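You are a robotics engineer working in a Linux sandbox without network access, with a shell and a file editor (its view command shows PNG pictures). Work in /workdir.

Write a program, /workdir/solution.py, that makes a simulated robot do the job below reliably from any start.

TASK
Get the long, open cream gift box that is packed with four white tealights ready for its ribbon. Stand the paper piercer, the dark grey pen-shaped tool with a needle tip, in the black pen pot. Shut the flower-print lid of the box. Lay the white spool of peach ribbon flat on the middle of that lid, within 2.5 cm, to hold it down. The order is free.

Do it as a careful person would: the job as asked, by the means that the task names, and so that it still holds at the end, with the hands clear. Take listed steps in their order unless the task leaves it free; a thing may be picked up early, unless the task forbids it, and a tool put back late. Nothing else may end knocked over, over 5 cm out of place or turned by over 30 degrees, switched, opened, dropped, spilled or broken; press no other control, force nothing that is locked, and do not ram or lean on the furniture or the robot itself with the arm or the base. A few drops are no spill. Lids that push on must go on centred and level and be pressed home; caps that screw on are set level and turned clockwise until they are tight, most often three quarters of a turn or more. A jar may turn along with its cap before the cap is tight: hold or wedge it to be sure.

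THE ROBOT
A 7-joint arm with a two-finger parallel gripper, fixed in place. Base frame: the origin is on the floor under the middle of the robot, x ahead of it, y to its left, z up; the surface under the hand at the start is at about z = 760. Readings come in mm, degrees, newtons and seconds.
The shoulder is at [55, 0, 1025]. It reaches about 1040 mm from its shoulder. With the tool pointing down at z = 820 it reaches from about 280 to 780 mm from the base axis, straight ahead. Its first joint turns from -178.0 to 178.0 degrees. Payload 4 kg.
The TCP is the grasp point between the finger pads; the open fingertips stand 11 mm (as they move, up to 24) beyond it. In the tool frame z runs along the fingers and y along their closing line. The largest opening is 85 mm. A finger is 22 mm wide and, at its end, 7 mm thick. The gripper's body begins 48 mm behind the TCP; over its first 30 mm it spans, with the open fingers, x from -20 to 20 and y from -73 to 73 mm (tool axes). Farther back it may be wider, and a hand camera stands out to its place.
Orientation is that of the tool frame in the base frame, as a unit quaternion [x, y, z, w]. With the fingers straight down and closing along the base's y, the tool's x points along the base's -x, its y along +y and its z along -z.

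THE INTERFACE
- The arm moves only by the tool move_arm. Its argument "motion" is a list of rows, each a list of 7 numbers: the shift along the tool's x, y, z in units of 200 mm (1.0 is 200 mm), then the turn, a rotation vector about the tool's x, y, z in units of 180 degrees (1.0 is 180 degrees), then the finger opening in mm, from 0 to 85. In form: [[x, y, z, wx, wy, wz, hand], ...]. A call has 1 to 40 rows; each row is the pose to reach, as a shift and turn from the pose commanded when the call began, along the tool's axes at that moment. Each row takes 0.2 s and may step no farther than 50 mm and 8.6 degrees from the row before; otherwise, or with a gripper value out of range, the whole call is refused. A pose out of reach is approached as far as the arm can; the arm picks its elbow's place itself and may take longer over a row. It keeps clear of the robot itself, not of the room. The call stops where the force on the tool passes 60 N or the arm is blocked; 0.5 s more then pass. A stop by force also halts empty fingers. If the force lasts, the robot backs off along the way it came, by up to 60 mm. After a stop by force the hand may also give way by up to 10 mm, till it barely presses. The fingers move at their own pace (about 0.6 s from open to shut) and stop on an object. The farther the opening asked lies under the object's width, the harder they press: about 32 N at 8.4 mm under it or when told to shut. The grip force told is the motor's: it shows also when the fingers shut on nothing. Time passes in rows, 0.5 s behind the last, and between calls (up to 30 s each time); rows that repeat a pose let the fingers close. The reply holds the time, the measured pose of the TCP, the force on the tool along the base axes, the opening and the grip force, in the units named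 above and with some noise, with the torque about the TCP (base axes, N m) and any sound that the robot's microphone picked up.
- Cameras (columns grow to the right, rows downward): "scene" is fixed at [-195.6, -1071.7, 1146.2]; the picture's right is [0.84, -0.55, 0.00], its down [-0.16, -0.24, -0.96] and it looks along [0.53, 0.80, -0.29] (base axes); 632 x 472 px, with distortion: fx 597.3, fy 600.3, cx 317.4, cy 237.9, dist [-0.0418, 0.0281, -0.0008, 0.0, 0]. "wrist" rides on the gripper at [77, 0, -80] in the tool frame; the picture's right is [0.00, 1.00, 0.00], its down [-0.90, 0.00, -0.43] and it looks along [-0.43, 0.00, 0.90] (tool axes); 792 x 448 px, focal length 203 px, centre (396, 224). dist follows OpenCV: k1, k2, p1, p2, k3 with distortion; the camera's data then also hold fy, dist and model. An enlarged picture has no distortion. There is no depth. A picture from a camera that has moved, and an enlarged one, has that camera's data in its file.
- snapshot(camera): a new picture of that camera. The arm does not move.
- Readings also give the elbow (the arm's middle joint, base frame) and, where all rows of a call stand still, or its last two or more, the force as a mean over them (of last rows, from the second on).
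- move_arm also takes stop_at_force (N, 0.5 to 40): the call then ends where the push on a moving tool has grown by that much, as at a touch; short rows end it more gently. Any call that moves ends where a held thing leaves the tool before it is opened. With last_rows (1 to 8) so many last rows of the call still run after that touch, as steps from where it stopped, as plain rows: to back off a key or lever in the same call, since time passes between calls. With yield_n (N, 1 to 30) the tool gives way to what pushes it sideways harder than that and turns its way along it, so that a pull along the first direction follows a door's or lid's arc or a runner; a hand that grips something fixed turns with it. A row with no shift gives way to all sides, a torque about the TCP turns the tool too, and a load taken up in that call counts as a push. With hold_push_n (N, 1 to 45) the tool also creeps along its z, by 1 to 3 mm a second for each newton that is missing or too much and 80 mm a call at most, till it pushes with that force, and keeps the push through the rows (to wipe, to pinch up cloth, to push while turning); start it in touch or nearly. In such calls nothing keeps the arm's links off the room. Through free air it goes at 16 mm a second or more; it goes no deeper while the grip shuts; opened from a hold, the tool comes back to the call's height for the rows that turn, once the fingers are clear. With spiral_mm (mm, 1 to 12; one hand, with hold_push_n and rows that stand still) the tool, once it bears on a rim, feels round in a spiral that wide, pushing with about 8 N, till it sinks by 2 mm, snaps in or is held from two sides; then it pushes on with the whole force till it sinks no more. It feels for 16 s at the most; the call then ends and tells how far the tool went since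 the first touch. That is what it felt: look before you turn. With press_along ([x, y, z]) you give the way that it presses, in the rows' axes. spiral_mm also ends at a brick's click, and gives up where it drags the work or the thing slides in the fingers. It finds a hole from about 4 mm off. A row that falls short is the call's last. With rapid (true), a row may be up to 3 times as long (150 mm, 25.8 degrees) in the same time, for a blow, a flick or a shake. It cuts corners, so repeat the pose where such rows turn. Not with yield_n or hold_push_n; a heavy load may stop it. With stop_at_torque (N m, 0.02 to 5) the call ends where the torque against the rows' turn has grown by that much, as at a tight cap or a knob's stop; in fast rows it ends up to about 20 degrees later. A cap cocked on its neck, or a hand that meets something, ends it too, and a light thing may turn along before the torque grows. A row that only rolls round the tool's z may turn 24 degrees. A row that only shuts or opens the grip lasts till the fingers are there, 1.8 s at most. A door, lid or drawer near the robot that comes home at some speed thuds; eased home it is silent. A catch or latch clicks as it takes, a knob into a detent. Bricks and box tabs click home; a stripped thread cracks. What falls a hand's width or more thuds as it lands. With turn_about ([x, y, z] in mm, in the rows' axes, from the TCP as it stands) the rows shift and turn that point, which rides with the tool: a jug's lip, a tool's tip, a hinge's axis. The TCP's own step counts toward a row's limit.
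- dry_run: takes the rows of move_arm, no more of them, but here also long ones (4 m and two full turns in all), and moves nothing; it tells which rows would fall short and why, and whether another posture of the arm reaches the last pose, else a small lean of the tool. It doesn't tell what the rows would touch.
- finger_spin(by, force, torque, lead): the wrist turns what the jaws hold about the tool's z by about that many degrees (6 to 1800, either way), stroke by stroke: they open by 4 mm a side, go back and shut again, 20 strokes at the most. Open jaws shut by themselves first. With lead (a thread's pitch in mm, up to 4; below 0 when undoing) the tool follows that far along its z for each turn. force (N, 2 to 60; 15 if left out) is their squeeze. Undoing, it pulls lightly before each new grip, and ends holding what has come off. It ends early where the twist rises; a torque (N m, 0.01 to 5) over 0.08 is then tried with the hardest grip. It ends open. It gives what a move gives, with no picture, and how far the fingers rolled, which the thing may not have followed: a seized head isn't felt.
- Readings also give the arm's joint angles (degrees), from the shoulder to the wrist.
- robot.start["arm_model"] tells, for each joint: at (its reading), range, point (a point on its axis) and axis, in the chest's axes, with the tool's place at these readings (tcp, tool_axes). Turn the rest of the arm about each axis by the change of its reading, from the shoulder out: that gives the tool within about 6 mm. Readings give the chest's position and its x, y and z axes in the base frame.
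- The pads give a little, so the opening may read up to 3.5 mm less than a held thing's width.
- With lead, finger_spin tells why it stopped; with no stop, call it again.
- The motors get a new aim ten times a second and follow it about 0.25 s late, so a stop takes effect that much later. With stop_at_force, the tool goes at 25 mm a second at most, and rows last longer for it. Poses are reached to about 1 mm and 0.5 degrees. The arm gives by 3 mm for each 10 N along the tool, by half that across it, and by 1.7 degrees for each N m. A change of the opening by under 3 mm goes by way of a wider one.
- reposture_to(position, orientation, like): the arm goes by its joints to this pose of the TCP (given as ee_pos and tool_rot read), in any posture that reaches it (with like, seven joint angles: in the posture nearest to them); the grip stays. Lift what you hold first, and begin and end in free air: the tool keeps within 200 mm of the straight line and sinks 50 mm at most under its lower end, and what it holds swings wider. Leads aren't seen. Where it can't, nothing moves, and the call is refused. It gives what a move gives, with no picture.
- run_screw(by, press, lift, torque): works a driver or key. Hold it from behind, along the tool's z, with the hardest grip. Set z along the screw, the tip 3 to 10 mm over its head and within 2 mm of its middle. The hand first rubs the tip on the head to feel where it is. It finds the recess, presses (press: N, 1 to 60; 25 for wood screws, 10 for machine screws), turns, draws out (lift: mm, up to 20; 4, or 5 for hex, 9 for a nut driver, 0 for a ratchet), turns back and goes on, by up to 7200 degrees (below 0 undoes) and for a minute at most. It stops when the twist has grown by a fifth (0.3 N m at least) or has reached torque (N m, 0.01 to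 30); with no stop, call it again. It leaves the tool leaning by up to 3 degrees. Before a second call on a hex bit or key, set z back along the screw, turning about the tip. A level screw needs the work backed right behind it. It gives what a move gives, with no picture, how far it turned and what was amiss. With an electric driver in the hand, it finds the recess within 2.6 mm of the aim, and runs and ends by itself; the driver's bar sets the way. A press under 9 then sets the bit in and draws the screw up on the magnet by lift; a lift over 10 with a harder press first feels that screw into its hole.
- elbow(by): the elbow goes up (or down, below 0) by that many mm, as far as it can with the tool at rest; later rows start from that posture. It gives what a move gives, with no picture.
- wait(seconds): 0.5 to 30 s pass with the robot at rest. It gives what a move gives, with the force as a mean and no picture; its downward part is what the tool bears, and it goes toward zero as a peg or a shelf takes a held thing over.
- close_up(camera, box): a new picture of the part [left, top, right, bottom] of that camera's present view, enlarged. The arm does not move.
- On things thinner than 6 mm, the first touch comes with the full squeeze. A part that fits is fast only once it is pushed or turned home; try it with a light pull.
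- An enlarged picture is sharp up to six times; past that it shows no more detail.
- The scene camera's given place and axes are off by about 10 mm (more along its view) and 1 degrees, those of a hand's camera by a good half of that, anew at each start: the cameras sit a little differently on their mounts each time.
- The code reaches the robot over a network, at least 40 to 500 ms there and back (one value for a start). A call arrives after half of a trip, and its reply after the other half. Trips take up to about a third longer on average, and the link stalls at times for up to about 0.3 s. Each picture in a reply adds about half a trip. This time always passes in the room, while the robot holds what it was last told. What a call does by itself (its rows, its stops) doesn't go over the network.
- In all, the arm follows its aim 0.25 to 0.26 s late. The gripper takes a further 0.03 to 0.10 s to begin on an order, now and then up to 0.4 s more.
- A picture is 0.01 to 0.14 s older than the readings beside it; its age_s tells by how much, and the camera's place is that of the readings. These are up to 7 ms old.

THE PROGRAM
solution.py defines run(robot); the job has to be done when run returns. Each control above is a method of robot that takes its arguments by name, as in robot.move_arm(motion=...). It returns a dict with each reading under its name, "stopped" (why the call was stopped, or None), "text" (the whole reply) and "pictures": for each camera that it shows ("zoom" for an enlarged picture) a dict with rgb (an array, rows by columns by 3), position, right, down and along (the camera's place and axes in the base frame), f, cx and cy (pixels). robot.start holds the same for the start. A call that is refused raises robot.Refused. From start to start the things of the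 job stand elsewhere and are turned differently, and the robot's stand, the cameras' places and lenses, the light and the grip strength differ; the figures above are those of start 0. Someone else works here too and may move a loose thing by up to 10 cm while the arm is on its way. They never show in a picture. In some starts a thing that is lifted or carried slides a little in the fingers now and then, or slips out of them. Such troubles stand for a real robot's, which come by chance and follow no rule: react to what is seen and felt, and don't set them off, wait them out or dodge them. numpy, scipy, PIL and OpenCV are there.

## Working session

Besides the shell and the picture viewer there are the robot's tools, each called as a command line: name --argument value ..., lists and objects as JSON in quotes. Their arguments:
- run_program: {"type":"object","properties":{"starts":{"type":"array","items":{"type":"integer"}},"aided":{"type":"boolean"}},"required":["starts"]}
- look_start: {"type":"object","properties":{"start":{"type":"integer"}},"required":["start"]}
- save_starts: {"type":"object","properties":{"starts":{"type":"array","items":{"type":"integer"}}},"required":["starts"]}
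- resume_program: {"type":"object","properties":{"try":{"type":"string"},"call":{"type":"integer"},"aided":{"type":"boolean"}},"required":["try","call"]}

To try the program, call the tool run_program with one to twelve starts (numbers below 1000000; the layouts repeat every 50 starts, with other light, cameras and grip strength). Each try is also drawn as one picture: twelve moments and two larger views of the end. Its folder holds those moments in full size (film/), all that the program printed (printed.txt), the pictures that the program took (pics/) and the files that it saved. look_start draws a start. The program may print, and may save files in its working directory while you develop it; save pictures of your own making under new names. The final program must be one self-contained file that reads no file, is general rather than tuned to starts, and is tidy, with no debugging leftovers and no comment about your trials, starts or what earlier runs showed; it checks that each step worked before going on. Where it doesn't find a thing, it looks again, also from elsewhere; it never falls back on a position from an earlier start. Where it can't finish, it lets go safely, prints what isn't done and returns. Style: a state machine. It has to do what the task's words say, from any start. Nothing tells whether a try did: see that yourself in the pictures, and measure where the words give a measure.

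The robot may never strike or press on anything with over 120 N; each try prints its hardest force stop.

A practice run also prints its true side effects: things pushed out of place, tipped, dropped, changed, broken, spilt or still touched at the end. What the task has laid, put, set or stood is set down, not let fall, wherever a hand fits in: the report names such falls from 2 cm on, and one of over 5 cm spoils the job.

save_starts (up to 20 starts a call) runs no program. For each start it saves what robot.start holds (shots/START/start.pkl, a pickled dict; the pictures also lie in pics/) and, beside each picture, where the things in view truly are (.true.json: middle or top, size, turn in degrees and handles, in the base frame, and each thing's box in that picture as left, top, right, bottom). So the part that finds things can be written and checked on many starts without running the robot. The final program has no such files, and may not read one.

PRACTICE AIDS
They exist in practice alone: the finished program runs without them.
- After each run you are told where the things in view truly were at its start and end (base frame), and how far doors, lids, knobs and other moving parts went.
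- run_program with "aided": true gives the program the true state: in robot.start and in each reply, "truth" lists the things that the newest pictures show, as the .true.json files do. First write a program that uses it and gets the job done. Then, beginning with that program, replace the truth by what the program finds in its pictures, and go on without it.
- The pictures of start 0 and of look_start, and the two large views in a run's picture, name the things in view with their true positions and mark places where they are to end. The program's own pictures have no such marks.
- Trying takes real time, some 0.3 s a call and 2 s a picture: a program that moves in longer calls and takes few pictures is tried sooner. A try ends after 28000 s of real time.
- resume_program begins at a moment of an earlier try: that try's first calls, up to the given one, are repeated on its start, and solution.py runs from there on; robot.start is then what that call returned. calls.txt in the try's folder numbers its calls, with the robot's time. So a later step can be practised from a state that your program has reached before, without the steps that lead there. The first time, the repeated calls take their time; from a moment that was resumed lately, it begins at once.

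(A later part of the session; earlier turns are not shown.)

run_program --starts '[3,4]' --aided true

```text
start 3: the program ran to its end; ended at 216 s after 115 calls; force stops 0; side effects: none; picture: runs/008_start3/film.png
truly, at the start (base frame, mm): paper piercer middle [732.0, -166.0, 770.0], turned -64.0 degrees; pen pot top [489.0, -527.0, 764.0], turned -74.0 degrees; flowered gift box lid middle [667.0, -107.0, 806.0], turned to 110.0 degrees (shut 0.0, open 135.0); peach ribbon spool middle [770.0, -60.0, 771.0], turned -90.0 degrees; chipboard tag middle [615.0, 200.0, 761.0], turned -82.0 degrees; chipboard tag middle [690.0, 210.0, 761.0], turned -96.0 degrees; tealight middle [630.0, -56.0, 773.0], turned -90.0 degrees; tealight middle [638.0, -93.0, 773.0], turned -23.0 degrees; flowered gift box middle [641.0, -112.0, 774.0], turned -79.0 degrees; chipboard tag middle [765.0, 190.0, 761.0], turned -78.0 degrees; score board middle [650.0, 404.0, 767.0], turned -90.0 degrees; tealight middle [645.0, -131.0, 773.0], turned 44.0 degrees
truly, at the end (base frame, mm): paper piercer middle [504.0, -542.0, 828.0], turned -42.0 degrees; pen pot top [489.0, -527.0, 764.0], turned -74.0 degrees; flowered gift box lid middle [639.0, -112.0, 784.0], turned to -0.0 degrees (shut 0.0, open 135.0); peach ribbon spool middle [642.0, -111.0, 791.0], turned -89.0 degrees; ribbon middle [640.0, -111.0, 791.0], its own corners [[610.0, -97.0, 796.0], [610.0, -97.0, 787.0], [621.0, -141.0, 787.0], [620.0, -142.0, 796.0]], 15% lying open; flowered gift box middle [641.0, -112.0, 774.0], turned -79.0 degrees; grid pad middle [720.0, -198.0, 762.0], turned -90.0 degrees; bone folder middle [679.0, -307.0, 768.0], turned -148.0 degrees; finished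 gift middle [796.0, -242.0, 782.0], turned -132.0 degrees; bead pot lid middle [810.0, 57.0, 784.0], turned -90.0 degrees; bead pot middle [813.0, 57.0, 773.0], turned -90.0 degrees; tape runner middle [785.0, -378.0, 773.0], turned 6.0 degrees; chipboard tag middle [615.0, 200.0, 761.0], turned -82.0 degrees; pen middle [509.0, -507.0, 835.0], turned -138.0 degrees; marker pen middle [486.0, -511.0, 831.0], turned 33.0 degrees; chipboard tag middle [690.0, 210.0, 761.0], turned -96.0 degrees
truly, parts that move: flowered gift box lid turns from 0 (shut) to 135 (open) degrees: 110 at the start, -0 to 110 on the way, -0 at the end
plan (np.float64(1.1504629362292156), np.float64(3.269019628618805), 60, 120, 10, array([-2,  0, 14])) 2.0618556412986324
touched False needle height 9.986493254681704
piercer [504.0, -542.0, 828.0] 73 pens moved
spool width 82.9 82.9
touch True 0.9714959981815809
spool off [1.6 0.8 6. ] 0

start 4: the program ran to its end; ended at 199 s after 114 calls; force stops 0; side effects: none; picture: runs/008_start4/film.png
truly, at the start (base frame, mm): paper piercer middle [365.0, -600.0, 770.0], turned -109.0 degrees; pen pot top [202.0, -361.0, 764.0], turned -80.0 degrees; flowered gift box lid middle [361.0, -512.0, 806.0], turned to 110.0 degrees (shut 0.0, open 135.0); peach ribbon spool middle [467.0, -551.0, 771.0], turned -135.0 degrees; pencil middle [171.0, -351.0, 849.0], turned -18.0 degrees; pen middle [180.0, -381.0, 835.0], turned 40.0 degrees; pen middle [206.0, -389.0, 835.0], turned 102.0 degrees; marker pen middle [201.0, -345.0, 831.0], turned 27.0 degrees; pencil middle [232.0, -372.0, 849.0], turned 161.0 degrees; pen middle [224.0, -344.0, 835.0], turned -144.0 degrees; pen pot middle [202.0, -361.0, 809.0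], turned -80.0 degrees
truly, at the end (base frame, mm): paper piercer middle [221.0, -367.0, 830.0], turned -41.0 degrees; pen pot top [202.0, -361.0, 764.0], turned -80.0 degrees; flowered gift box lid middle [337.0, -496.0, 784.0], turned to -0.0 degrees (shut 0.0, open 135.0); peach ribbon spool middle [338.0, -497.0, 791.0], turned -135.0 degrees; pencil middle [232.0, -372.0, 849.0], turned 160.0 degrees; pen middle [206.0, -389.0, 835.0], turned 102.0 degrees; ribbon middle [337.0, -495.0, 791.0], its own corners [[326.0, -465.0, 796.0], [326.0, -465.0, 787.0], [302.0, -504.0, 787.0], [301.0, -503.0, 796.0]], 14% lying open; pen middle [224.0, -344.0, 835.0], turned -144.0 degrees; pen middle [180.0, -381.0, 835.0], turned 40.0 degrees; flowered gift box middle [339.0, -497.0, 774.0], turned -124.0 degrees; marker pen middle [201.0, -345.0, 831.0], turned 27.0 degrees; pencil middle [171.0, -351.0, 849.0], turned -18.0 degrees; pen pot middle [202.0, -361.0, 809.0], turned -80.0 degrees; grid pad middle [334.0, -614.0, 762.0], turned -135.0 degrees; bone folder middle [228.0, -661.0, 768.0], turned 167.0 degrees; finished gift middle [357.0, -699.0, 782.0], turned -177.0 degrees
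truly, parts that move: flowered gift box lid turns from 0 (shut) to 135 (open) degrees: 110 at the start, -0 to 110 on the way, -0 at the end
plan (np.float64(2.052463600796951), np.float64(2.2138787784519085), 60, 330, -5, array([12,  0,  4])) 0.5380505921831925
touched False needle height 1.4418770501013114
piercer [221.0, -367.0, 830.0] 98 pens moved
spool width 82.3 82.3
touch True -0.09755078304090148
spool off [-0.4 -0.2  6. ] 0
```

```bash
cd /workdir; ls; ls runs; cat src/1_core.py
```

```text
dev
pics
runs
shots
solution.py
src
start0
view
002_start1
004_start3
005_start3
006_start3
007_start2
007_start27
007_start4
007_start5
008_start3
008_start4
"""Get the tealight gift box ready for its ribbon.

A state machine shuts the lid, stands the paper piercer in the pen pot and lays
the ribbon spool on the lid. Things are found with the hand camera, looked at
again right before they are touched, and every step is checked afterwards.
Lengths are in mm, angles in degrees, forces in N.
"""
from dataclasses import dataclass
from functools import lru_cache
from itertools import product

import cv2
import numpy as np
from scipy import ndimage, optimize
from scipy.spatial.transform import Rotation

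UP = np.array([0.0, 0.0, 1.0])
TABLE = 760.0
TRAVEL_HEIGHT = 1000.0
OPEN = 85.0

BOX_LENGTH, BOX_WIDTH, BOX_HEIGHT = 162.0, 40.0, 20.0
TEALIGHT_RADIUS, TEALIGHT_PITCH, TEALIGHT_TOP = 18.0, 38.2, 16.0
SPOOL_RADIUS, SPOOL_HOLE, SPOOL_HEIGHT = 41.5, 10.0, 13.0
PIERCER_LENGTH, PIERCER_RADIUS = 133.0, 5.0
POT_RADIUS, POT_HEIGHT, POT_FLOOR, PENS_HEIGHT = 40.0, 98.0, 4.0, 180.0


class Setback(Exception):
    """A step did not go as planned; the state machine looks again and retries."""


# --------------------------------------------------------------------------
# Geometry
# --------------------------------------------------------------------------

def norm(vector):
    return np.linalg.norm(vector, axis=-1)


def wrap(angle):
    return (angle + 180.0) % 360.0 - 180.0


def bearing(vector):
    return float(np.degrees(np.arctan2(vector[1], vector[0])))


def level(heading):
    """The horizontal unit vector of that heading."""
    return np.array([np.cos(np.radians(heading)), np.sin(np.radians(heading)), 0.0])


def at_height(point, z):
    return np.array([point[0], point[1], z], float)


def apart(a, b):
    """Horizontal distance."""
    return norm(np.asarray(a)[..., :2] - np.asarray(b)[..., :2])


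def turn(axis, angle):
    return cv2.Rodrigues(np.asarray(axis, float) * np.radians(angle))[0]


def angle_between(a, b):
    return np.degrees(np.arccos(np.clip((np.trace(a.T @ b) - 1) / 2, -1, 1)))


def attitude(heading, tilt=0.0):
    """Tool axes with the camera on the side of `heading` and the fingers leaning that way."""
    return turn(UP, heading) @ turn([0, 1, 0], -tilt) @ np.diag([1.0, -1.0, -1.0])


def grid(centre, half, cell):
    """Points of a level square grid, indexed [row along y, column along x]."""
    steps = np.arange(-half, half + cell / 2, cell)
    x, y = np.meshgrid(steps, steps)
    return np.dstack([x, y, np.zeros_like(x)]) + centre


# --------------------------------------------------------------------------
# The hand's shape, in tool axes
# --------------------------------------------------------------------------

def finger_reach(opening):
    """How far the fingertips stand beyond the TCP; their links swing as they close."""
    return np.sqrt(57.2 ** 2 - (opening / 2 - 5.1) ** 2) - 32.7


def fingertip_pose(point, axes, opening, edge=0.0):
    """The TCP's place that brings the fingertips, `edge` along their width, to that point."""
    return point - axes @ [edge, 0.0, finger_reach(opening)]


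def bar(start, end, half_thickness, half_width, spacing):
    """Points on the faces of a bar that runs between two (y, z) places."""
    start, end = np.array([0, *start], float), np.array([0, *end], float)
    along = end - start
    across = np.cross([1.0, 0, 0], along) / norm(along)
    sizes = (norm(along), 2 * half_thickness, 2 * half_width)
    a, b, c = np.meshgrid(*(np.linspace(-1, 1, int(size / spacing) + 2) for size in sizes))
    on_face = np.max(np.abs([a, b, c]), axis=0) == 1
    return (start + np.outer((a[on_face] + 1) / 2, along)
            + np.outer(b[on_face] * half_thickness, across)
            + np.outer(c[on_face] * half_width, [1, 0, 0]))


@lru_cache(maxsize=None)
def hand_parts(opening):
    """Surface points of the pads, finger links and palm, one array for each convex part."""
    gap, tip = opening / 2, finger_reach(opening)
    crank = np.array([57.0, -64.0]) + np.array([4.0, -22.0]) * opening / OPEN
    finger = [bar((gap + 3.5, tip), (gap + 3.5, tip - 38), 3.5, 11, 5),
              bar((gap + 10.5, tip - 6), (gap + 10.5, tip - 38), 3.5, 11, 5),
              bar((gap + 2, tip - 44), (gap + 32, tip - 46), 7, 13, 6),
              bar((gap + 25, tip - 47), crank, 7, 13, 7),
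              bar((gap + 7, tip - 45), (13, -77), 7, 19, 8)]
    return finger + [part * [1, -1, 1] for part in finger] + [bar((0, -48), (0, -95), 40, 20, 9)]


def hand_points(opening):
    return np.vstack(hand_parts(round(opening)))


# Spheres (x, y, z, radius) round the hand, its camera and the wrist.
HAND_SPHERES = np.array([(0, 45, -50, 32), (0, -45, -50, 32), (0, 0, -70, 40), (77, 0, -95, 28),
                         (0, 0, -125, 58), (45, 0, -150, 48), (0, 0, -200, 50), (0, 0, -255, 52),
                         (0, 0, -310, 58)], float)
```

```bash
cd /workdir; cat src/2_arm.py; cat src/3_eye.py
```

```text
# --------------------------------------------------------------------------
# The arm
# --------------------------------------------------------------------------

class Arm:
    """Moves the tool by absolute poses, in easy postures and clear of the pen pot."""

    def __init__(self, robot):
        self.robot = robot
        self.reading = robot.start
        model = robot.start["arm_model"]
        points = np.array(model["point"])
        self.shoulder = at_height(points[0], points[1][2]) + robot.start["chest position"]
        self.upper_arm = norm(points[3] - points[1])
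        self.forearm = norm(points[5] - points[3])
        self.hand_length = norm(model["tcp"] - points[5])
        self.opening = OPEN
        self.load = np.zeros((0, 4))
        self.pot = None
        self.position, self.axes = self.measured
        self.arrivals = 0

    @property
    def measured(self):
        return (np.array(self.reading["ee_pos"], float),
                Rotation.from_quat(self.reading["tool_rot"]).as_matrix())

    @property
    def width(self):
        return self.reading["width"]

    def outward(self, point):
        return bearing(point - self.shoulder)

    def posture(self, position, axes):
        """Joint angles, elbow and wrist with the elbow on top; None out of reach."""
        wrist = position - self.hand_length * axes[:, 2]
        span = wrist - self.shoulder
        cosine = ((span @ span - self.upper_arm ** 2 - self.forearm ** 2)
                  / (2 * self.upper_arm * self.forearm))
        if abs(cosine) > 1:
            return None
        bend = np.arccos(cosine)
        lean = np.arccos(span[2] / norm(span)) - np.arctan2(
            self.forearm * np.sin(bend), self.upper_arm + self.forearm * cosine)
        swing = np.arctan2(span[1], span[0])
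        out = np.array([np.cos(swing), np.sin(swing), 0.0])
        side = np.array([-out[1], out[0], 0.0])
        ahead = out * np.sin(lean + bend) + UP * np.cos(lean + bend)
        under = out * np.cos(lean + bend) - UP * np.sin(lean + bend)
        x, y, z = axes.T
        twist = np.arctan2(-z @ side, z @ under)
        hinge = side * np.cos(twist) + under * np.sin(twist)
        joints = [swing, lean, 0.0, bend, twist, np.arccos(np.clip(z @ ahead, -1, 1)),
                  np.arctan2(x @ hinge, -y @ hinge)]
        return np.degrees(joints), wrist - self.forearm * ahead, wrist

    def strain(self, position, axes):
        """How awkward a pose is for the joints; infinite near a limit or a singularity."""
        posture = self.posture(position, axes)
        if posture is None:
            return np.inf
        bend, twist, flex, roll = posture[0][3:]
        if not (16 <= bend <= 132 and 18 <= flex <= 112 and abs(twist) <= 115 and abs(roll) <= 172):
            return np.inf
        return ((twist / 90) ** 2 + (roll / 120) ** 2 + ((flex - 65) / 70) ** 2
                + ((bend - 75) / 80) ** 2)

    def pot_gap(self, position, axes, opening=None):
        """The room between the arm, with what it holds, and the pot with its pens."""
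        if self.pot is None:
            return np.inf
        side = (self.opening if opening is None else opening) / 2 + 6
        spheres = np.vstack([HAND_SPHERES, self.load, (0, side, 5, 22), (0, -side, 5, 22)])
        centres, radii = spheres[:, :3] @ axes.T + position, spheres[:, 3]
        posture = self.posture(position, axes)
        if posture is not None:
            centres = np.vstack([centres, np.linspace(posture[2], posture[1], 5)])
            radii = np.append(radii, np.linspace(60, 110, 5))
        beside = np.maximum(apart(centres, self.pot) - POT_RADIUS - 8, 0)
        above = np.maximum(centres[:, 2] - TABLE - PENS_HEIGHT, 0)
        return np.min(np.hypot(beside, above) - radii)

    def within_reach(self, position, axes):
        """That place, drawn toward the shoulder as far as the outstretched arm needs."""
        span = position - self.hand_length * axes[:, 2] - self.shoulder
        longest = 0.985 * (self.upper_arm + self.forearm)
        excess = norm(span[:2]) - np.sqrt(max(longest ** 2 - span[2] ** 2, 0))
        return position - level(bearing(span)) * max(excess, 0)

    def leg(self, start, end, step, swing=7.0, curved=False):
        """Poses from start to end. The hand turns the way round that spares its last joint."""
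        (p0, a0), (p1, a1) = start, end
        out0, out1 = self.outward(p0), self.outward(p1)
        spin = (wrap(bearing(a1[:, 1]) + 90 - out1) - wrap(bearing(a0[:, 1]) + 90 - out0)
                + wrap(out1 - out0))
        if angle_between(a0, a1) < 20:
            spin = wrap(spin)
        rest = Rotation.from_matrix(a0.T @ turn(UP, -spin) @ a1).as_rotvec(degrees=True)
        length = norm(p1 - p0) * (1.3 if curved else 1.0)
        count = int(np.ceil(max(length / step, (abs(spin) + norm(rest)) / swing, 1e-3)))
        poses = []
        for share in np.arange(1, count + 1) / count:
            position = p0 + (p1 - p0) * share
            axes = turn(UP, spin * share) @ a0 @ turn(rest, share)
            if curved and share < 1:
                radius = np.interp(share, [0, 1], [apart(p0, self.shoulder), apart(p1, self.shoulder)])
                round_base = self.shoulder + level(out0 + wrap(out1 - out0) * share) * radius
                position = self.within_reach(at_height(round_base, position[2]), axes)
            poses.append((position, axes))
        return poses

    def note(self, reading, aim):
        """Take in a reply, keep track of the commanded pose, and tell whether the aim was reached."""
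        self.reading = reading
        position, axes = self.measured
        arrived = (not reading["stopped"] and norm(position - aim[0]) < 6
                   and angle_between(axes, aim[1]) < 2)
        self.arrivals = self.arrivals + 1 if arrived else 0
        trust = max(1 / (self.arrivals + 1), 0.25)
        error = Rotation.from_matrix(aim[1].T @ axes).as_rotvec(degrees=True)
        self.position = aim[0] + (position - aim[0]) * trust
        self.axes = aim[1] @ turn(error, trust)
        return arrived

    def follow(self, poses, **guards):
        """Run through the poses; tell whether the last one was reached."""
        for first in range(0, len(poses), 40):
            part = poses[first:first + 40]
            rows = [[*(self.axes.T @ (position - self.position) / 200),
                     *(Rotation.from_matrix(self.axes.T @ axes).as_rotvec() / np.pi), self.opening]
                    for position, axes in part]
            if not self.note(self.robot.move_arm(motion=np.array(rows).tolist(), **guards), part[-1]):
                return False
        return True

    def move(self, position, axes=None, step=20.0, **guards):
        """Go in a straight line; tell whether the tool got there."""
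        end = (position, self.axes if axes is None else axes)
        return self.follow(self.leg((self.position, self.axes), end, step), **guards)

    def touch(self, position, axes=None, force=3.0, step=2.5):
        """Go slowly toward that place; tell whether something stopped the tool on the way."""
        return not self.move(position, axes, step, stop_at_force=force)

    def fingers(self, opening):
        self.opening = opening
        self.follow([(self.position, self.axes)] * 3)
        return self.width

    def route(self, position, axes, height, step):
        """Up, across and down: the lowest way from that height on that clears the pot."""
        start, end = (self.position, self.axes), (position, axes)
        wanted = min(60.0, self.pot_gap(*start) - 3, self.pot_gap(*end) - 3)
        for z in np.arange(height, max(height, TRAVEL_HEIGHT + 140) + 1, 35):
            over_start, over_end = ((self.within_reach(at_height(p, max(p[2], z)), a), a)
                                    for p, a in (start, end))
            poses = self.leg(over_start, over_end, step, curved=True)
            if over_start[0][2] > start[0][2]:
                poses = self.leg(start, over_start, step) + poses
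            if over_end[0][2] > end[0][2]:
                poses += self.leg(over_end, end, step)
            if min(self.pot_gap(*pose) for pose in poses) >= wanted:
                break
        return poses

    def travel(self, position, axes, height=0.0, step=35.0):
        """Go through free air to that pose, at `height` or above."""
        if not self.follow(self.route(position, axes, height, step)):
            raise Setback("the arm did not get to its aim")

    def unwind(self):
        """Rise, and take the plain posture with the camera facing away from the base."""
        high = TRAVEL_HEIGHT + 70
        if self.position[2] < high - 60:
            self.move(self.within_reach(at_height(self.position, high), self.axes), step=35)
        out = self.outward(self.position)
        aim = (at_height(self.shoulder + level(out) * 450, high), attitude(out, 10))
        try:
            self.note(self.robot.reposture_to(
                position=aim[0].tolist(), orientation=Rotation.from_matrix(aim[1]).as_quat().tolist(),
                like=self.posture(*aim)[0].tolist()), aim)
        except self.robot.Refused:
            self.follow(self.route(*aim, high, 35))


# --------------------------------------------------------------------------
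# The hand camera
# --------------------------------------------------------------------------

def camera_axes(picture):
    axes = np.column_stack([picture["right"], picture["down"], picture["along"]])
    return Rotation.from_matrix(axes).as_matrix()


class View:
    """A picture in which the table is white, with its camera's place and the hand masked out."""

    def __init__(self, eye, picture, opening, held=()):
        self.eye = eye
        self.given_place, self.given_axes = np.array(picture["position"], float), camera_axes(picture)
        self.focal, self.centre = picture["f"], np.array([picture["cx"], picture["cy"]]) - 0.5
        rgb = picture["rgb"].astype(np.float32)
        self.clear = np.ones(rgb.shape[:2], np.uint8)
        place, axes = eye.mount
        for part in [*hand_parts(round(opening)), *held]:
            seen = (part - place) @ axes
            seen = seen[seen[:, 2] > 12]
            if len(seen) > 2:
                outline = cv2.convexHull((seen[:, :2] / seen[:, 2:] * self.focal + self.centre).astype(np.int32))
                cv2.fillConvexPoly(self.clear, outline, 0)
                cv2.polylines(self.clear, [outline], True, 0, int(self.focal * eye.doubt) + 1)
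        pixels = rgb[self.clear > 0] if self.clear.any() else rgb.reshape(-1, 3)
        light = pixels.mean(axis=1)
        low, high = np.percentile(light, [60, 92])
        self.colour = rgb / np.maximum(np.median(pixels[(light >= low) & (light <= high)], axis=0), 1)
        self.grey = self.colour.mean(axis=2)

    @property
    def place(self):
        return self.given_place + self.given_axes @ self.eye.shift + self.eye.bias

    @property
    def axes(self):
        return self.given_axes @ self.eye.twist

    def project(self, points):
        seen = (points - self.place) @ self.axes
        return seen[..., :2] / np.maximum(seen[..., 2:], 1e-3) * self.focal + self.centre

    def sample(self, image, points):
        """That image's values at the points, and which of the points are in sight."""
        pixels = np.clip(self.project(points), -9, 9999).astype(np.float32)
        shape = pixels.shape[:-1]
        pixels = pixels.reshape(-1, shape[-1], 2)
        values = cv2.remap(image, pixels, None, cv2.INTER_LINEAR, borderMode=cv2.BORDER_REPLICATE)
        seen = cv2.remap(self.clear, pixels, None, cv2.INTER_NEAREST)
        return values.reshape(shape + image.shape[2:]), seen.reshape(shape) > 0

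    def blurred(self, image, point, size):
        """That image without details finer than `size` at the distance of the point."""
        depth = max((point - self.place) @ self.axes[:, 2], 50)
        return cv2.GaussianBlur(image, (0, 0), max(0.4 * size * self.focal / depth, 0.3))


class Eye:
    """Aims the hand camera, takes enlarged pictures and learns how the camera sits on its mount."""

    def __init__(self, robot, arm):
        self.robot, self.arm = robot, arm
        picture = robot.start["pictures"]["wrist"]
        self.focal = picture["f"]
        self.centre = np.array([picture["cx"], picture["cy"]])
        self.size = np.array(picture["rgb"].shape[1::-1])
        position, axes = arm.measured
        self.given_mount = (axes.T @ (picture["position"] - position), axes.T @ camera_axes(picture))
        self.shift, self.twist, self.bias = np.zeros(3), np.eye(3), np.zeros(3)
        self.doubt = 0.12
        self.held = []

    @property
    def mount(self):
        """The camera's place and axes in the tool's axes."""
        place, axes = self.given_mount
        return place + axes @ self.shift, axes @ self.twist

    def picture(self, points):
        """An enlarged picture, from where the hand is, of the part that holds those points."""
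        place, axes = self.mount
        seen = ((points - self.arm.position) @ self.arm.axes - place) @ axes
        pixels = seen[:, :2] / np.maximum(seen[:, 2:], 1.0) * self.focal + self.centre
        low, high = np.clip(pixels.min(axis=0), 0, self.size), np.clip(pixels.max(axis=0), 0, self.size)
        size = self.size * max(np.max((high - low) / self.size), 1 / 6)
        corner = np.clip((low + high - size) / 2, 0, self.size - size)
        box = [int(round(edge)) for edge in (*corner, *(corner + size))]
        picture = self.robot.close_up(camera="wrist", box=box)["pictures"]["zoom"]
        return View(self, picture, min(self.arm.width, OPEN), self.held)

    def aim(self, target, place, turned=None):
        """The easiest (cost, position, axes) that has the camera at `place`, the target in plain sight."""
        mount_place, mount_axes = self.mount
        out, best = self.arm.outward(place), (np.inf, None, None)
        for offset, tilt in product(range(-120, 121, 20) if turned is None else [turned], range(-10, 51, 6)):
            axes = attitude(out + offset, tilt)
            position = place - axes @ mount_place
            across, down, ahead = (target - place) @ axes @ mount_axes
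            if ahead <= 0 or abs(across) > 0.9 * ahead or not -0.55 * ahead < down < 0.0:
                continue
            cost = self.arm.strain(position, axes) + (6 * (down / ahead + 0.28)) ** 2 + (across / ahead) ** 2
            if cost < best[0] and self.arm.pot_gap(position, axes) > 25:
                best = (cost, position, axes)
        return best

    def look(self, target, offset, half, turned=None):
        """A picture of `half` round the target from that offset, or from nearby where the arm needs it."""
        inward = -level(self.arm.outward(target))
        for rise, retreat in sorted(product((0, 40, 80, 120), (0, 30, 60, 100, 150, 200, -40, -80)),
                                    key=lambda change: change[0] + abs(change[1])):
            _, position, axes = self.aim(target, target + offset + UP * rise + inward * retreat, turned)
            if position is not None:
                self.arm.travel(position, axes)
                return self.picture(target + half * np.array([level(a) for a in range(0, 360, 30)]))
        raise Setback("no place from which to look")

    def look_around(self, target, half, height=210.0):
        """Three pictures from above, far enough apart to tell heights."""
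        out = self.arm.outward(target)
        too_far = max(apart(target, self.arm.shoulder) - 720, 0)
        middle = UP * height - level(out) * (15 + too_far)
        return [self.look(target, middle + level(out + side) * 45, half) for side in (180, 60, -60)]

    def overview(self, heading, radius=470.0):
        """A picture from high up of the whole depth of the table in that direction."""
        axes = attitude(heading, 22)
        place = at_height(self.arm.shoulder + level(heading) * radius, TABLE + 500)
        self.arm.travel(place - axes @ self.mount[0], axes, TRAVEL_HEIGHT)
        box = [int(edge) for edge in self.size[[0, 1, 0, 1]] * [0.18, 0.0, 0.82, 0.64]]
        picture = self.robot.close_up(camera="wrist", box=box)["pictures"]["zoom"]
        return View(self, picture, min(self.arm.width, OPEN), self.held)
```

```bash
cd /workdir; cat dev/spy.py; cat dev/aided1.py; cat dev/tile.py; cat /tmp/ba.py
```

```text
# ---- development only: logging of calls and truth ----
import pickle, time
class Spy:
    def __init__(s,robot):
        s._r=robot; s.start=robot.start; s.Refused=robot.Refused; s.log=[]; s.out=open('trace.txt','w'); s.truth={}; s.last=robot.start; s.tag=''; s.n=0
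        s.absorb(robot.start)
    def absorb(s,r):
        ts=r.get('truth') or []
        pens=[t for t in ts if t['name'] in('pen','pencil','marker pen')]
        if len(pens)==6: s.truth['pens']=pens
        for t in ts:
            if 'centre' in t or t['name'] not in s.truth: s.truth[t['name']]=t
    def say(s,*a): print(*a,file=s.out,flush=True)
    def __getattr__(s,name):
        def call(**kw):
            s.n+=1
            try: r=getattr(s._r,name)(**kw)
            except s._r.Refused as e: s.say(s.n,name,'REFUSED',e); raise
            if r.get('pictures'):
                s.absorb(r)
                for c,p in r['pictures'].items():
                    p=dict(p); p['rgb']=cv2.imencode('.png',p['rgb'])[1]
                    s.log.append(dict(n=s.n,tag=s.tag,camera=kw.get('camera'),pic=p,truth=r.get('truth'),known=dict(s.truth),**{k:s.last[k] for k in('ee_pos','tool_rot','width','t')}))
                s.say(s.n,'pic',s.tag,*[f"{t['name']} {t['centre']} {t.get('yaw',t.get('now'))} {t.get('tilt','')}" for t in r.get('truth') or [] if 'centre' in t and t['name'] in('paper piercer','peach ribbon spool')])
            elif 'ee_pos' in r:
                s.last=r
                ex={k:v for k,v in r.items() if k not in('stopped','text','t','ee_pos','tool_rot','force','ft_torque','width','finger_force','joint angles','elbow','chest position','chest axes','truth','pictures','mean force',"joints allow a turn about the tool's z of")}
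                s.say(s.n,name[:4],len(kw.get('motion',[])),'t',r['t'],r['ee_pos'],'F',r['force'],'w',r['width'],r['finger_force'],np.round(r['joint angles']).astype(int).tolist(),*[f'{k}: {str(v)[:70]}' for k,v in ex.items()])
            return r
        return call
    def save(s):
        st=dict(s.start); pickle.dump(dict(start=st,log=s.log),open('log.pkl','wb')); s.out.close()
def run(robot):
    robot=Spy(robot)
    try: job(robot)
    except Setback as e: print('SETBACK',e); robot.say('SETBACK',e)
    finally: robot.save()

def pens_field(pens,pot):
    g=np.stack(np.meshgrid(np.arange(-90,91.),np.arange(-90,91.),np.arange(0,260.),indexing='ij'),-1)+at_height(pot,TABLE)
    d=np.full(g.shape[:3],60.,np.float32)
    for t in pens:
        c=np.array(t['centre']); a=level(t['yaw'])*np.cos(np.radians(t['tilt']))+UP*np.sin(np.radians(t['tilt']))
        if (at_height(c-pot,0)@a)<0: a=a*[-1,-1,1]
        r=min(t['size'][1:])/2+.3; q=g-c; s=np.clip(q@a,-t['size'][0]/2,t['size'][0]/2-r*.6); d=np.minimum(d,norm(q-s[...,None]*a)-r)
    return np.minimum(d,np.hypot(apart(g,pot)-38.5,np.maximum(g[...,2]-TABLE-96,0))-2)

def job(robot):
    arm=Arm(robot); eye=Eye(robot,arm); T=robot.truth
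    def tag(t): robot.tag=t; robot.say('--',t)
    C=lambda n: np.array(T[n]['centre'])
    def peek(P,half=70): return eye.picture(P+half*np.array([level(a) for a in range(0,360,30)]))
    arm.unwind(); tag('survey')
    lid=T['flowered gift box lid']; h0=arm.outward(np.array(lid['pivot']))
    for d in (25,-10,-45): eye.overview(h0+d)
    arm.pot=at_height(T['pen pot'].get('centre',T['pen pot'].get('top')),TABLE)
    lid=T['flowered gift box lid']; back=np.cross(lid['axis'],UP); back/=norm(back); mid=np.array(lid['pivot'])-back*20
    tag('calib')
    out=arm.outward(mid)
    for turned,side in((70,-100),(-70,100)): eye.look(mid+back*40,UP*250+level(out+side)*70-level(out)*40,150,turned)
    tag('box'); eye.look_around(mid,115)
    lid=T['flowered gift box lid']; back=np.cross(lid['axis'],UP); back/=norm(back); piv=np.array(lid['pivot']); mid=piv-back*20
    R=attitude(bearing(back),0)
    def at(ang,off):
        a=np.radians(ang); return fingertip_pose(piv+(-back*np.cos(a)+UP*np.sin(a))*30+(back*np.sin(a)+UP*np.cos(a))*off,R,0,-11)
    arm.opening=0; arm.travel(at(110,14)+UP*40,R); tag('boxhover'); peek(mid,100); arm.touch(at(110,14),step=5)
    arm.follow([(at(a,1),R) for a in np.arange(110,4,-5)],stop_at_force=5); arm.touch(arm.position-UP*8,step=1.5); arm.move(arm.position+UP*50)
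    arm.opening=OPEN; tag('shut'); eye.look_around(mid,115)
    # pot
    tag('pot'); pot=arm.pot; out=arm.outward(pot)
    for side in (110,145,180,215,250):
        eye.look(pot+UP*115,UP*190+level(out+side)*150,75)
    pot=arm.pot=at_height(C('pen pot'),TABLE); D=pens_field(T['pens'],pot)
    best=None; H=hand_points(15); H=H[H[:,2]>-85]
    for tilt in (60,50):
        d=np.array([np.cos(np.radians(tilt)),0,np.sin(np.radians(tilt))]); up=np.array([d[2],0,-d[0]]); hold=16
        G=np.array([-11,0,finger_reach(10)])+up*4.5; N=G+d*(133-hold); s=np.arange(0,133,4.); body=N-np.outer(s,d); rad=np.r_[np.zeros(len(H)),np.interp(s,[0,20,21,45],[.5,.5,3,5])]
        pts=np.vstack([H,body])-N
        spots=np.array([(x,y,4+z) for x in range(-12,13,2) for y in range(-12,13,2) for z in (0,5,10) if x*x+y*y<=144])
        for hd,lean in product(range(0,360,10),(-5,0,5,10,15)):
            R=attitude(hd,tilt-90+lean); p=pot+[0,0,9]-R@N
            st=max(arm.strain(p,R),arm.strain(p+UP*150,R))
            if not np.isfinite(st): continue
            o=np.round(pts@R.T).astype(int); ok=(abs(o[:,:2])<=77).all(1)&(o[:,2]<245)
            idx=(o[ok]@[181*260,260,1])[None]+((spots+[90,90,0])@[181*260,260,1])[:,None]
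            cl=(D.ravel()[idx]-rad[ok]).min(1); sc=np.minimum(cl,5)-0.15*(spots[:,2]-4)-0.3*st; k=sc.argmax()
            if best is None or sc[k]>best[0]: best=(sc[k],cl[k],tilt,hd,lean,spots[k],R,N,st)
    print('plan',best[:6],best[8]); robot.say('plan',best[:6],best[8]); _,_,tilt,hd,lean,spot,RI,N,_=best
    # piercer
    for attempt in range(4):
        tag('piercer'); eye.look_around(C('paper piercer'),95,190)
        c=C('paper piercer'); n=level(T['paper piercer']['yaw']+180)
        R=attitude(bearing(n),tilt); g=c-n*(66.5-16); p=fingertip_pose(g-UP*5,R,24,-11)
        if attempt and np.isfinite(arm.strain(p,R)) and arm.pot_gap(p,R)>20:
            arm.opening=24; arm.travel(p+UP*40,R,TRAVEL_HEIGHT-60); tag('hover2'); peek(c,80); arm.move(p+UP*8,R); arm.touch(p-UP*5,R); w=arm.fingers(0); tag('held0'); peek(c,70)
            arm.move(arm.position+UP*30); tag('held1'); peek(c+UP*30,70)
            if arm.width<7: print('lost at lift'); arm.opening=OPEN; continue
            arm.load=np.array([(*N,8),(*(N/2),10)])
            pI=pot+spot-RI@N; hov=pI+UP*(185-spot[2])
            hov2=arm.within_reach(hov,RI); robot.say('hover pulled',hov2-hov)
            ok=arm.move(arm.position+UP*130,step=30) and arm.follow(arm.route(hov2,RI,0,25))
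            tag('held2'); eye.picture(arm.position+np.array([N,N*0,N+[0,60,0],N-[0,60,0]])@arm.axes.T); robot.say('expected',np.round(arm.measured[0]+arm.measured[1]@(N-66.5*np.array([np.cos(np.radians(tilt)),0,np.sin(np.radians(tilt))])),1))
            if not ok or arm.width<7: print('lost in carry',arm.width); arm.opening=OPEN; arm.load=np.zeros((0,4)); arm.unwind(); eye.overview(arm.outward(pot)); continue
            tag('potcheck'); peek(pot+UP*80,70)
            if apart(C('pen pot'),pot)>3: print('POT MOVED')
            arm.move(pI+UP*125,RI,10); arm.move(pI+UP*45,RI,6,stop_at_force=3); tag('half'); peek(pot+UP*90,60)
            t=arm.touch(pI,RI,2); tag('in'); peek(pot+UP*90,60); print('touched',t,'needle height',(arm.measured[0]+arm.measured[1]@N)[2]-764)
            arm.fingers(15); arm.move(arm.position+UP*90,step=8); arm.load=np.zeros((0,4)); arm.opening=OPEN
            tag('stood'); eye.look(pot+UP*115,UP*200-level(arm.outward(pot))*40,75); print('piercer',T['paper piercer']['centre'],T['paper piercer']['tilt'],'pens moved',)
            break
        g=c-n*8
        opts=[(arm.strain(fingertip_pose(g-UP*5,attitude(bearing(n*s),t),24),attitude(bearing(n*s),t))+(t/25)**2,s,t) for s in(1,-1) for t in range(-30,31,5)]
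        _,s,t=min(opts); R=attitude(bearing(n*s),t); e=-np.clip(t,-9,9); p=fingertip_pose(g-UP*5,R,24,e)
        arm.opening=24; arm.travel(p+UP*50,R); tag('hover1'); peek(c,80); arm.move(p+UP*10,R); arm.touch(p-UP*5,R); arm.fingers(0); rel=arm.position-g
        # staging
        cand=[]
        for x,y,hd2 in product(range(-200,700,30),range(-800,300,30),range(0,360,15)):
            S=np.array([x,y,765.]); q=(S-mid)@turn(UP,bearing(back)-11)
            if not(-200<q[0]<-150 and abs(q[1])<300) or apart(S,pot)<170: continue
            R2=attitude(hd2,tilt); p2=fingertip_pose(S-level(hd2)*42-UP*5,R2,24,-11); R1=turn(UP,hd2-bearing(n))@R
            if ((S-level(hd2)*170-mid)@turn(UP,bearing(back)-11))[0]>-80: continue
            c_=arm.strain(p2,R2)+arm.strain(S+UP*25,R1)+apart(S,g)/300+apart(S,pot)/400
            if np.isfinite(c_) and min(arm.pot_gap(p2,R2),arm.pot_gap(S+UP*25,R1))>50: cand.append((c_,x,y,hd2))
        c_,x,y,hd2=min(cand); S=np.array([x,y,765.]); W=turn(UP,hd2-bearing(n)); robot.say('stage',c_,x,y,hd2)
        arm.move(arm.position+UP*40); tag('carry1'); peek(g+UP*40)
        if arm.width>7 and arm.follow(arm.route(S+W@rel+UP*45,W@R,0,25)):
            peek(S+UP*45)
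            if arm.width>7: arm.move(S+W@rel+UP*8); arm.touch(S+W@rel-UP*5)
            else: print('slipped in shift (late)')
        else: print('slipped in shift',arm.width)
        arm.fingers(24); arm.move(arm.position+UP*60); arm.opening=OPEN; peek(arm.position-UP*100,200)
    # spool
    for attempt in range(3):
        c=C('peach ribbon spool'); arm.travel(at_height(arm.shoulder+level(arm.outward(c))*550,1000),attitude(arm.outward(c),15)); peek(c,200)
        tag('spool'); eye.look_around(C('peach ribbon spool')+UP*6,105)
        c=C('peach ribbon spool'); foot=at_height(c,T['peach ribbon spool']['foot_top_z'][0]+2)
        obst=[(C('bead pot'),32)] if 'bead pot' in T else []
        obst+=[(mid+np.cross(back,UP)*k,24) for k in range(-60,61,20)]
        opts=[]
        for hd,t in product(range(0,360,10),range(0,41,5)):
            R=attitude(hd,t); p=fingertip_pose(foot,R,85,-min(t*.5,7))+UP*np.sin(np.radians(t))*(11-min(t*.5,7)); f=level(hd); sd=np.cross(UP,f)
            gap=min(apart(foot+f*a+sd*b,o)-r for a in(-40,-15,10) for b in(-50,50) for o,r in obst)
            opts.append((arm.strain(p,R)+arm.strain(p+UP*40,R)+(t/25)**2+max(15-gap,0),hd,t,p))
        _,hd,t,p=min(opts,key=lambda o:o[0]); R=attitude(hd,t); f=level(hd); robot.say('spool grip',hd,t)
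        arm.travel(p-f*32-R[:,2]*50,R); tag('spoolhover'); peek(c); arm.move(p-f*32-R[:,2]*18,R)
        if arm.touch(p-f*32,R): print('spool descent touched',arm.position[2]-p[2]); arm.move(arm.position+UP*1.5); p=at_height(p,arm.position[2])
        arm.move(p,R,4,stop_at_force=6); w=arm.fingers(72); arm.move(arm.position+UP*45); tag('spoolheld'); peek(c+UP*45); print('spool width',w,arm.width)
        if arm.width>76:
            goal=at_height(p+mid-c,p[2]+785-foot[2]+2)
            ok=arm.follow(arm.route(goal+UP*22,R,0,25)); tag('spoolover'); peek(mid,110)
            if ok and arm.width>76:
                print('touch',arm.touch(goal-UP*8,R),arm.position[2]-goal[2]); arm.fingers(OPEN); arm.move(arm.position-f*25+UP*25,step=4); arm.move(arm.position+UP*60)
                tag('laid'); eye.look_around(mid+UP*13,115); print('spool off',np.round(C('peach ribbon spool')-mid,1),T['peach ribbon spool']['tilt']); break
        print('spool lost',arm.width); arm.fingers(OPEN); arm.move(arm.position+UP*60); peek(arm.position-UP*100,200)
import sys,cv2,numpy as np
def tile(ims,cols,scale=1.0):
    ims=[cv2.resize(i,None,fx=scale,fy=scale,interpolation=cv2.INTER_AREA) if scale!=1 else i for i in ims]
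    ims=[cv2.cvtColor(i,cv2.COLOR_GRAY2BGR) if i.ndim==2 else i for i in ims]
    h=max(i.shape[0] for i in ims); w=max(i.shape[1] for i in ims)
    ims=[cv2.copyMakeBorder(i,0,h-i.shape[0],0,w-i.shape[1],0) for i in ims]
    while len(ims)%cols: ims.append(np.zeros_like(ims[0]))
    return np.vstack([np.hstack(ims[r:r+cols]) for r in range(0,len(ims),cols)])
if __name__=='__main__':
    out,cols,scale=sys.argv[1],int(sys.argv[2]),float(sys.argv[3])
    ims=[]
    for f in sys.argv[4:]:
        im=cv2.imread(f); cv2.putText(im,'/'.join(f.split('/')[-3::2])[:-4],(5,22),0,0.7,(0,0,255),2); ims.append(im)
    cv2.imwrite(out,tile(ims,cols,scale))
import pickle,numpy as np,cv2,sys
from scipy.spatial.transform import Rotation as Ro
from scipy.optimize import least_squares
np.set_printoptions(suppress=True,linewidth=200,precision=2)
def cam(z):
    R=np.column_stack([z['right'],z['down'],z['along']]); u,_,vt=np.linalg.svd(R); return u@vt,np.array(z['position'])
def solve(f,x,sc):
    for it in range(6):
        r=f(x); Jm=np.column_stack([(f(x+1e-3*e)-r)/1e-3 for e in np.eye(len(x))]); w=1/(1+(r/sc)**2); w[len(I):]=1
        x=x-np.linalg.solve(Jm.T@(Jm*w[:,None])+1e-6*np.eye(len(x)),Jm.T@(w*r))
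    return x
for st in (2,5,27,4):
    L=pickle.load(open(f'runs/007_start{st}/log.pkl','rb'))[3:12]
    lid=[t for e in L for t in e['truth'] if t['name']=='flowered gift box lid'][0]; c=np.array(lid['pivot'])
    Z=[e['pictures']['zoom'] for e in L]
    print('start',st,'mount',[np.round(e['R'].T@(z['position']-e['p']),1).tolist() for e,z in zip(L,Z)][:9:2])
    res=0.6; g=np.arange(-230,230,res); X,Y=np.meshgrid(c[0]+g,c[1]+g); P=np.stack([X,Y,X*0+765],-1)
    sift=cv2.SIFT_create(contrastThreshold=0.02); F=[]
    for z in Z:
        R,t=cam(z); d=(P-t)@R; u=(z['cx']+z['f']*d[...,0]/d[...,2]).astype('f'); v=(z['cy']+z['f']*d[...,1]/d[...,2]).astype('f')
        im=cv2.remap(cv2.cvtColor(z['rgb'],cv2.COLOR_RGB2GRAY),u-.5,v-.5,cv2.INTER_CUBIC)
        m=cv2.erode(((u>2)&(u<790)&(v>2)&(v<446)&(im>25)).astype(np.uint8),np.ones((5,5)))
        k,de=sift.detectAndCompute(im,m); xy=np.array([p.pt for p in k])-.25
        W=np.column_stack([c[0]+g[0]+xy[:,0]*res,c[1]+g[0]+xy[:,1]*res,np.full(len(xy),765)])
        d=(W-t)@R; F.append((W,de,d/d[:,2:]))
    I,J,A,B=[],[],[],[]
    for i in range(9):
        for j in range(i):
            for m,n in cv2.BFMatcher().knnMatch(F[i][1],F[j][1],k=2):
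                if m.distance<0.7*n.distance and np.linalg.norm(F[i][0][m.queryIdx]-F[j][0][m.trainIdx])<40:
                    I.append(i);J.append(j);A.append(F[i][2][m.queryIdx]);B.append(F[j][2][m.trainIdx])
    I,J,A,B=map(np.array,(I,J,A,B)); print(len(I)); k=np.random.default_rng(0).permutation(len(I))[:1500]; I,J,A,B=I[k],J[k],A[k],B[k]
    Rs=np.array([cam(z)[0] for z in Z]); ts=np.array([cam(z)[1] for z in Z])
    def rays(x,idx,D):
        D=D.copy()
        if len(x)>6:
            D[:,:2]=(D[:,:2]+x[7:9]/1000)*(1+x[6]/100); D[:,:2]*=1+x[9]/100*(D[:,:2]**2).sum(1,keepdims=True)
        o=ts+Rs@x[:3]; RR=Rs@Ro.from_rotvec(x[3:6],degrees=True).as_matrix()
        if len(x)>10:
            e=x[10:].reshape(9,6); o=o+e[:,:3]; RR=Ro.from_rotvec(e[:,3:]/5,degrees=True).as_matrix()@RR
        return o[idx],np.einsum('nij,nj->ni',RR[idx],D)
    def f(x):
        o1,d1=rays(x,I,A);o2,d2=rays(x,J,B); n=np.cross(d1,d2); n/=np.linalg.norm(n,axis=1,keepdims=True)
        r=((o2-o1)*n).sum(1)
        return np.r_[r,x[10:]*0.5,x[7:9]*10]
    x=np.zeros(6)
    for n in (6,10,64):
        x=np.r_[x,np.zeros(n-len(x))]
        for sc in (2,0.3): x=solve(f,x,sc)
        r=f(x)[:len(I)]
        o1,d1=rays(x,I,A);o2,d2=rays(x,J,B); nn=np.cross(d1,d2); s=(np.cross(o2-o1,d2)*nn).sum(1)/(nn*nn).sum(1); Q=o1+d1*s[:,None]
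        h,b=np.histogram(Q[np.abs(r)<.4,2],np.arange(750,790,.5))
        print(' ',n,len(I),x[:10],'median',np.median(np.abs(r)).round(3),'z modes',b[np.argsort(-h)[:4]]+.25)
        if n==64: print('    view err',x[10:].reshape(9,6).std(0)/[1,1,1,5,5,5])
```

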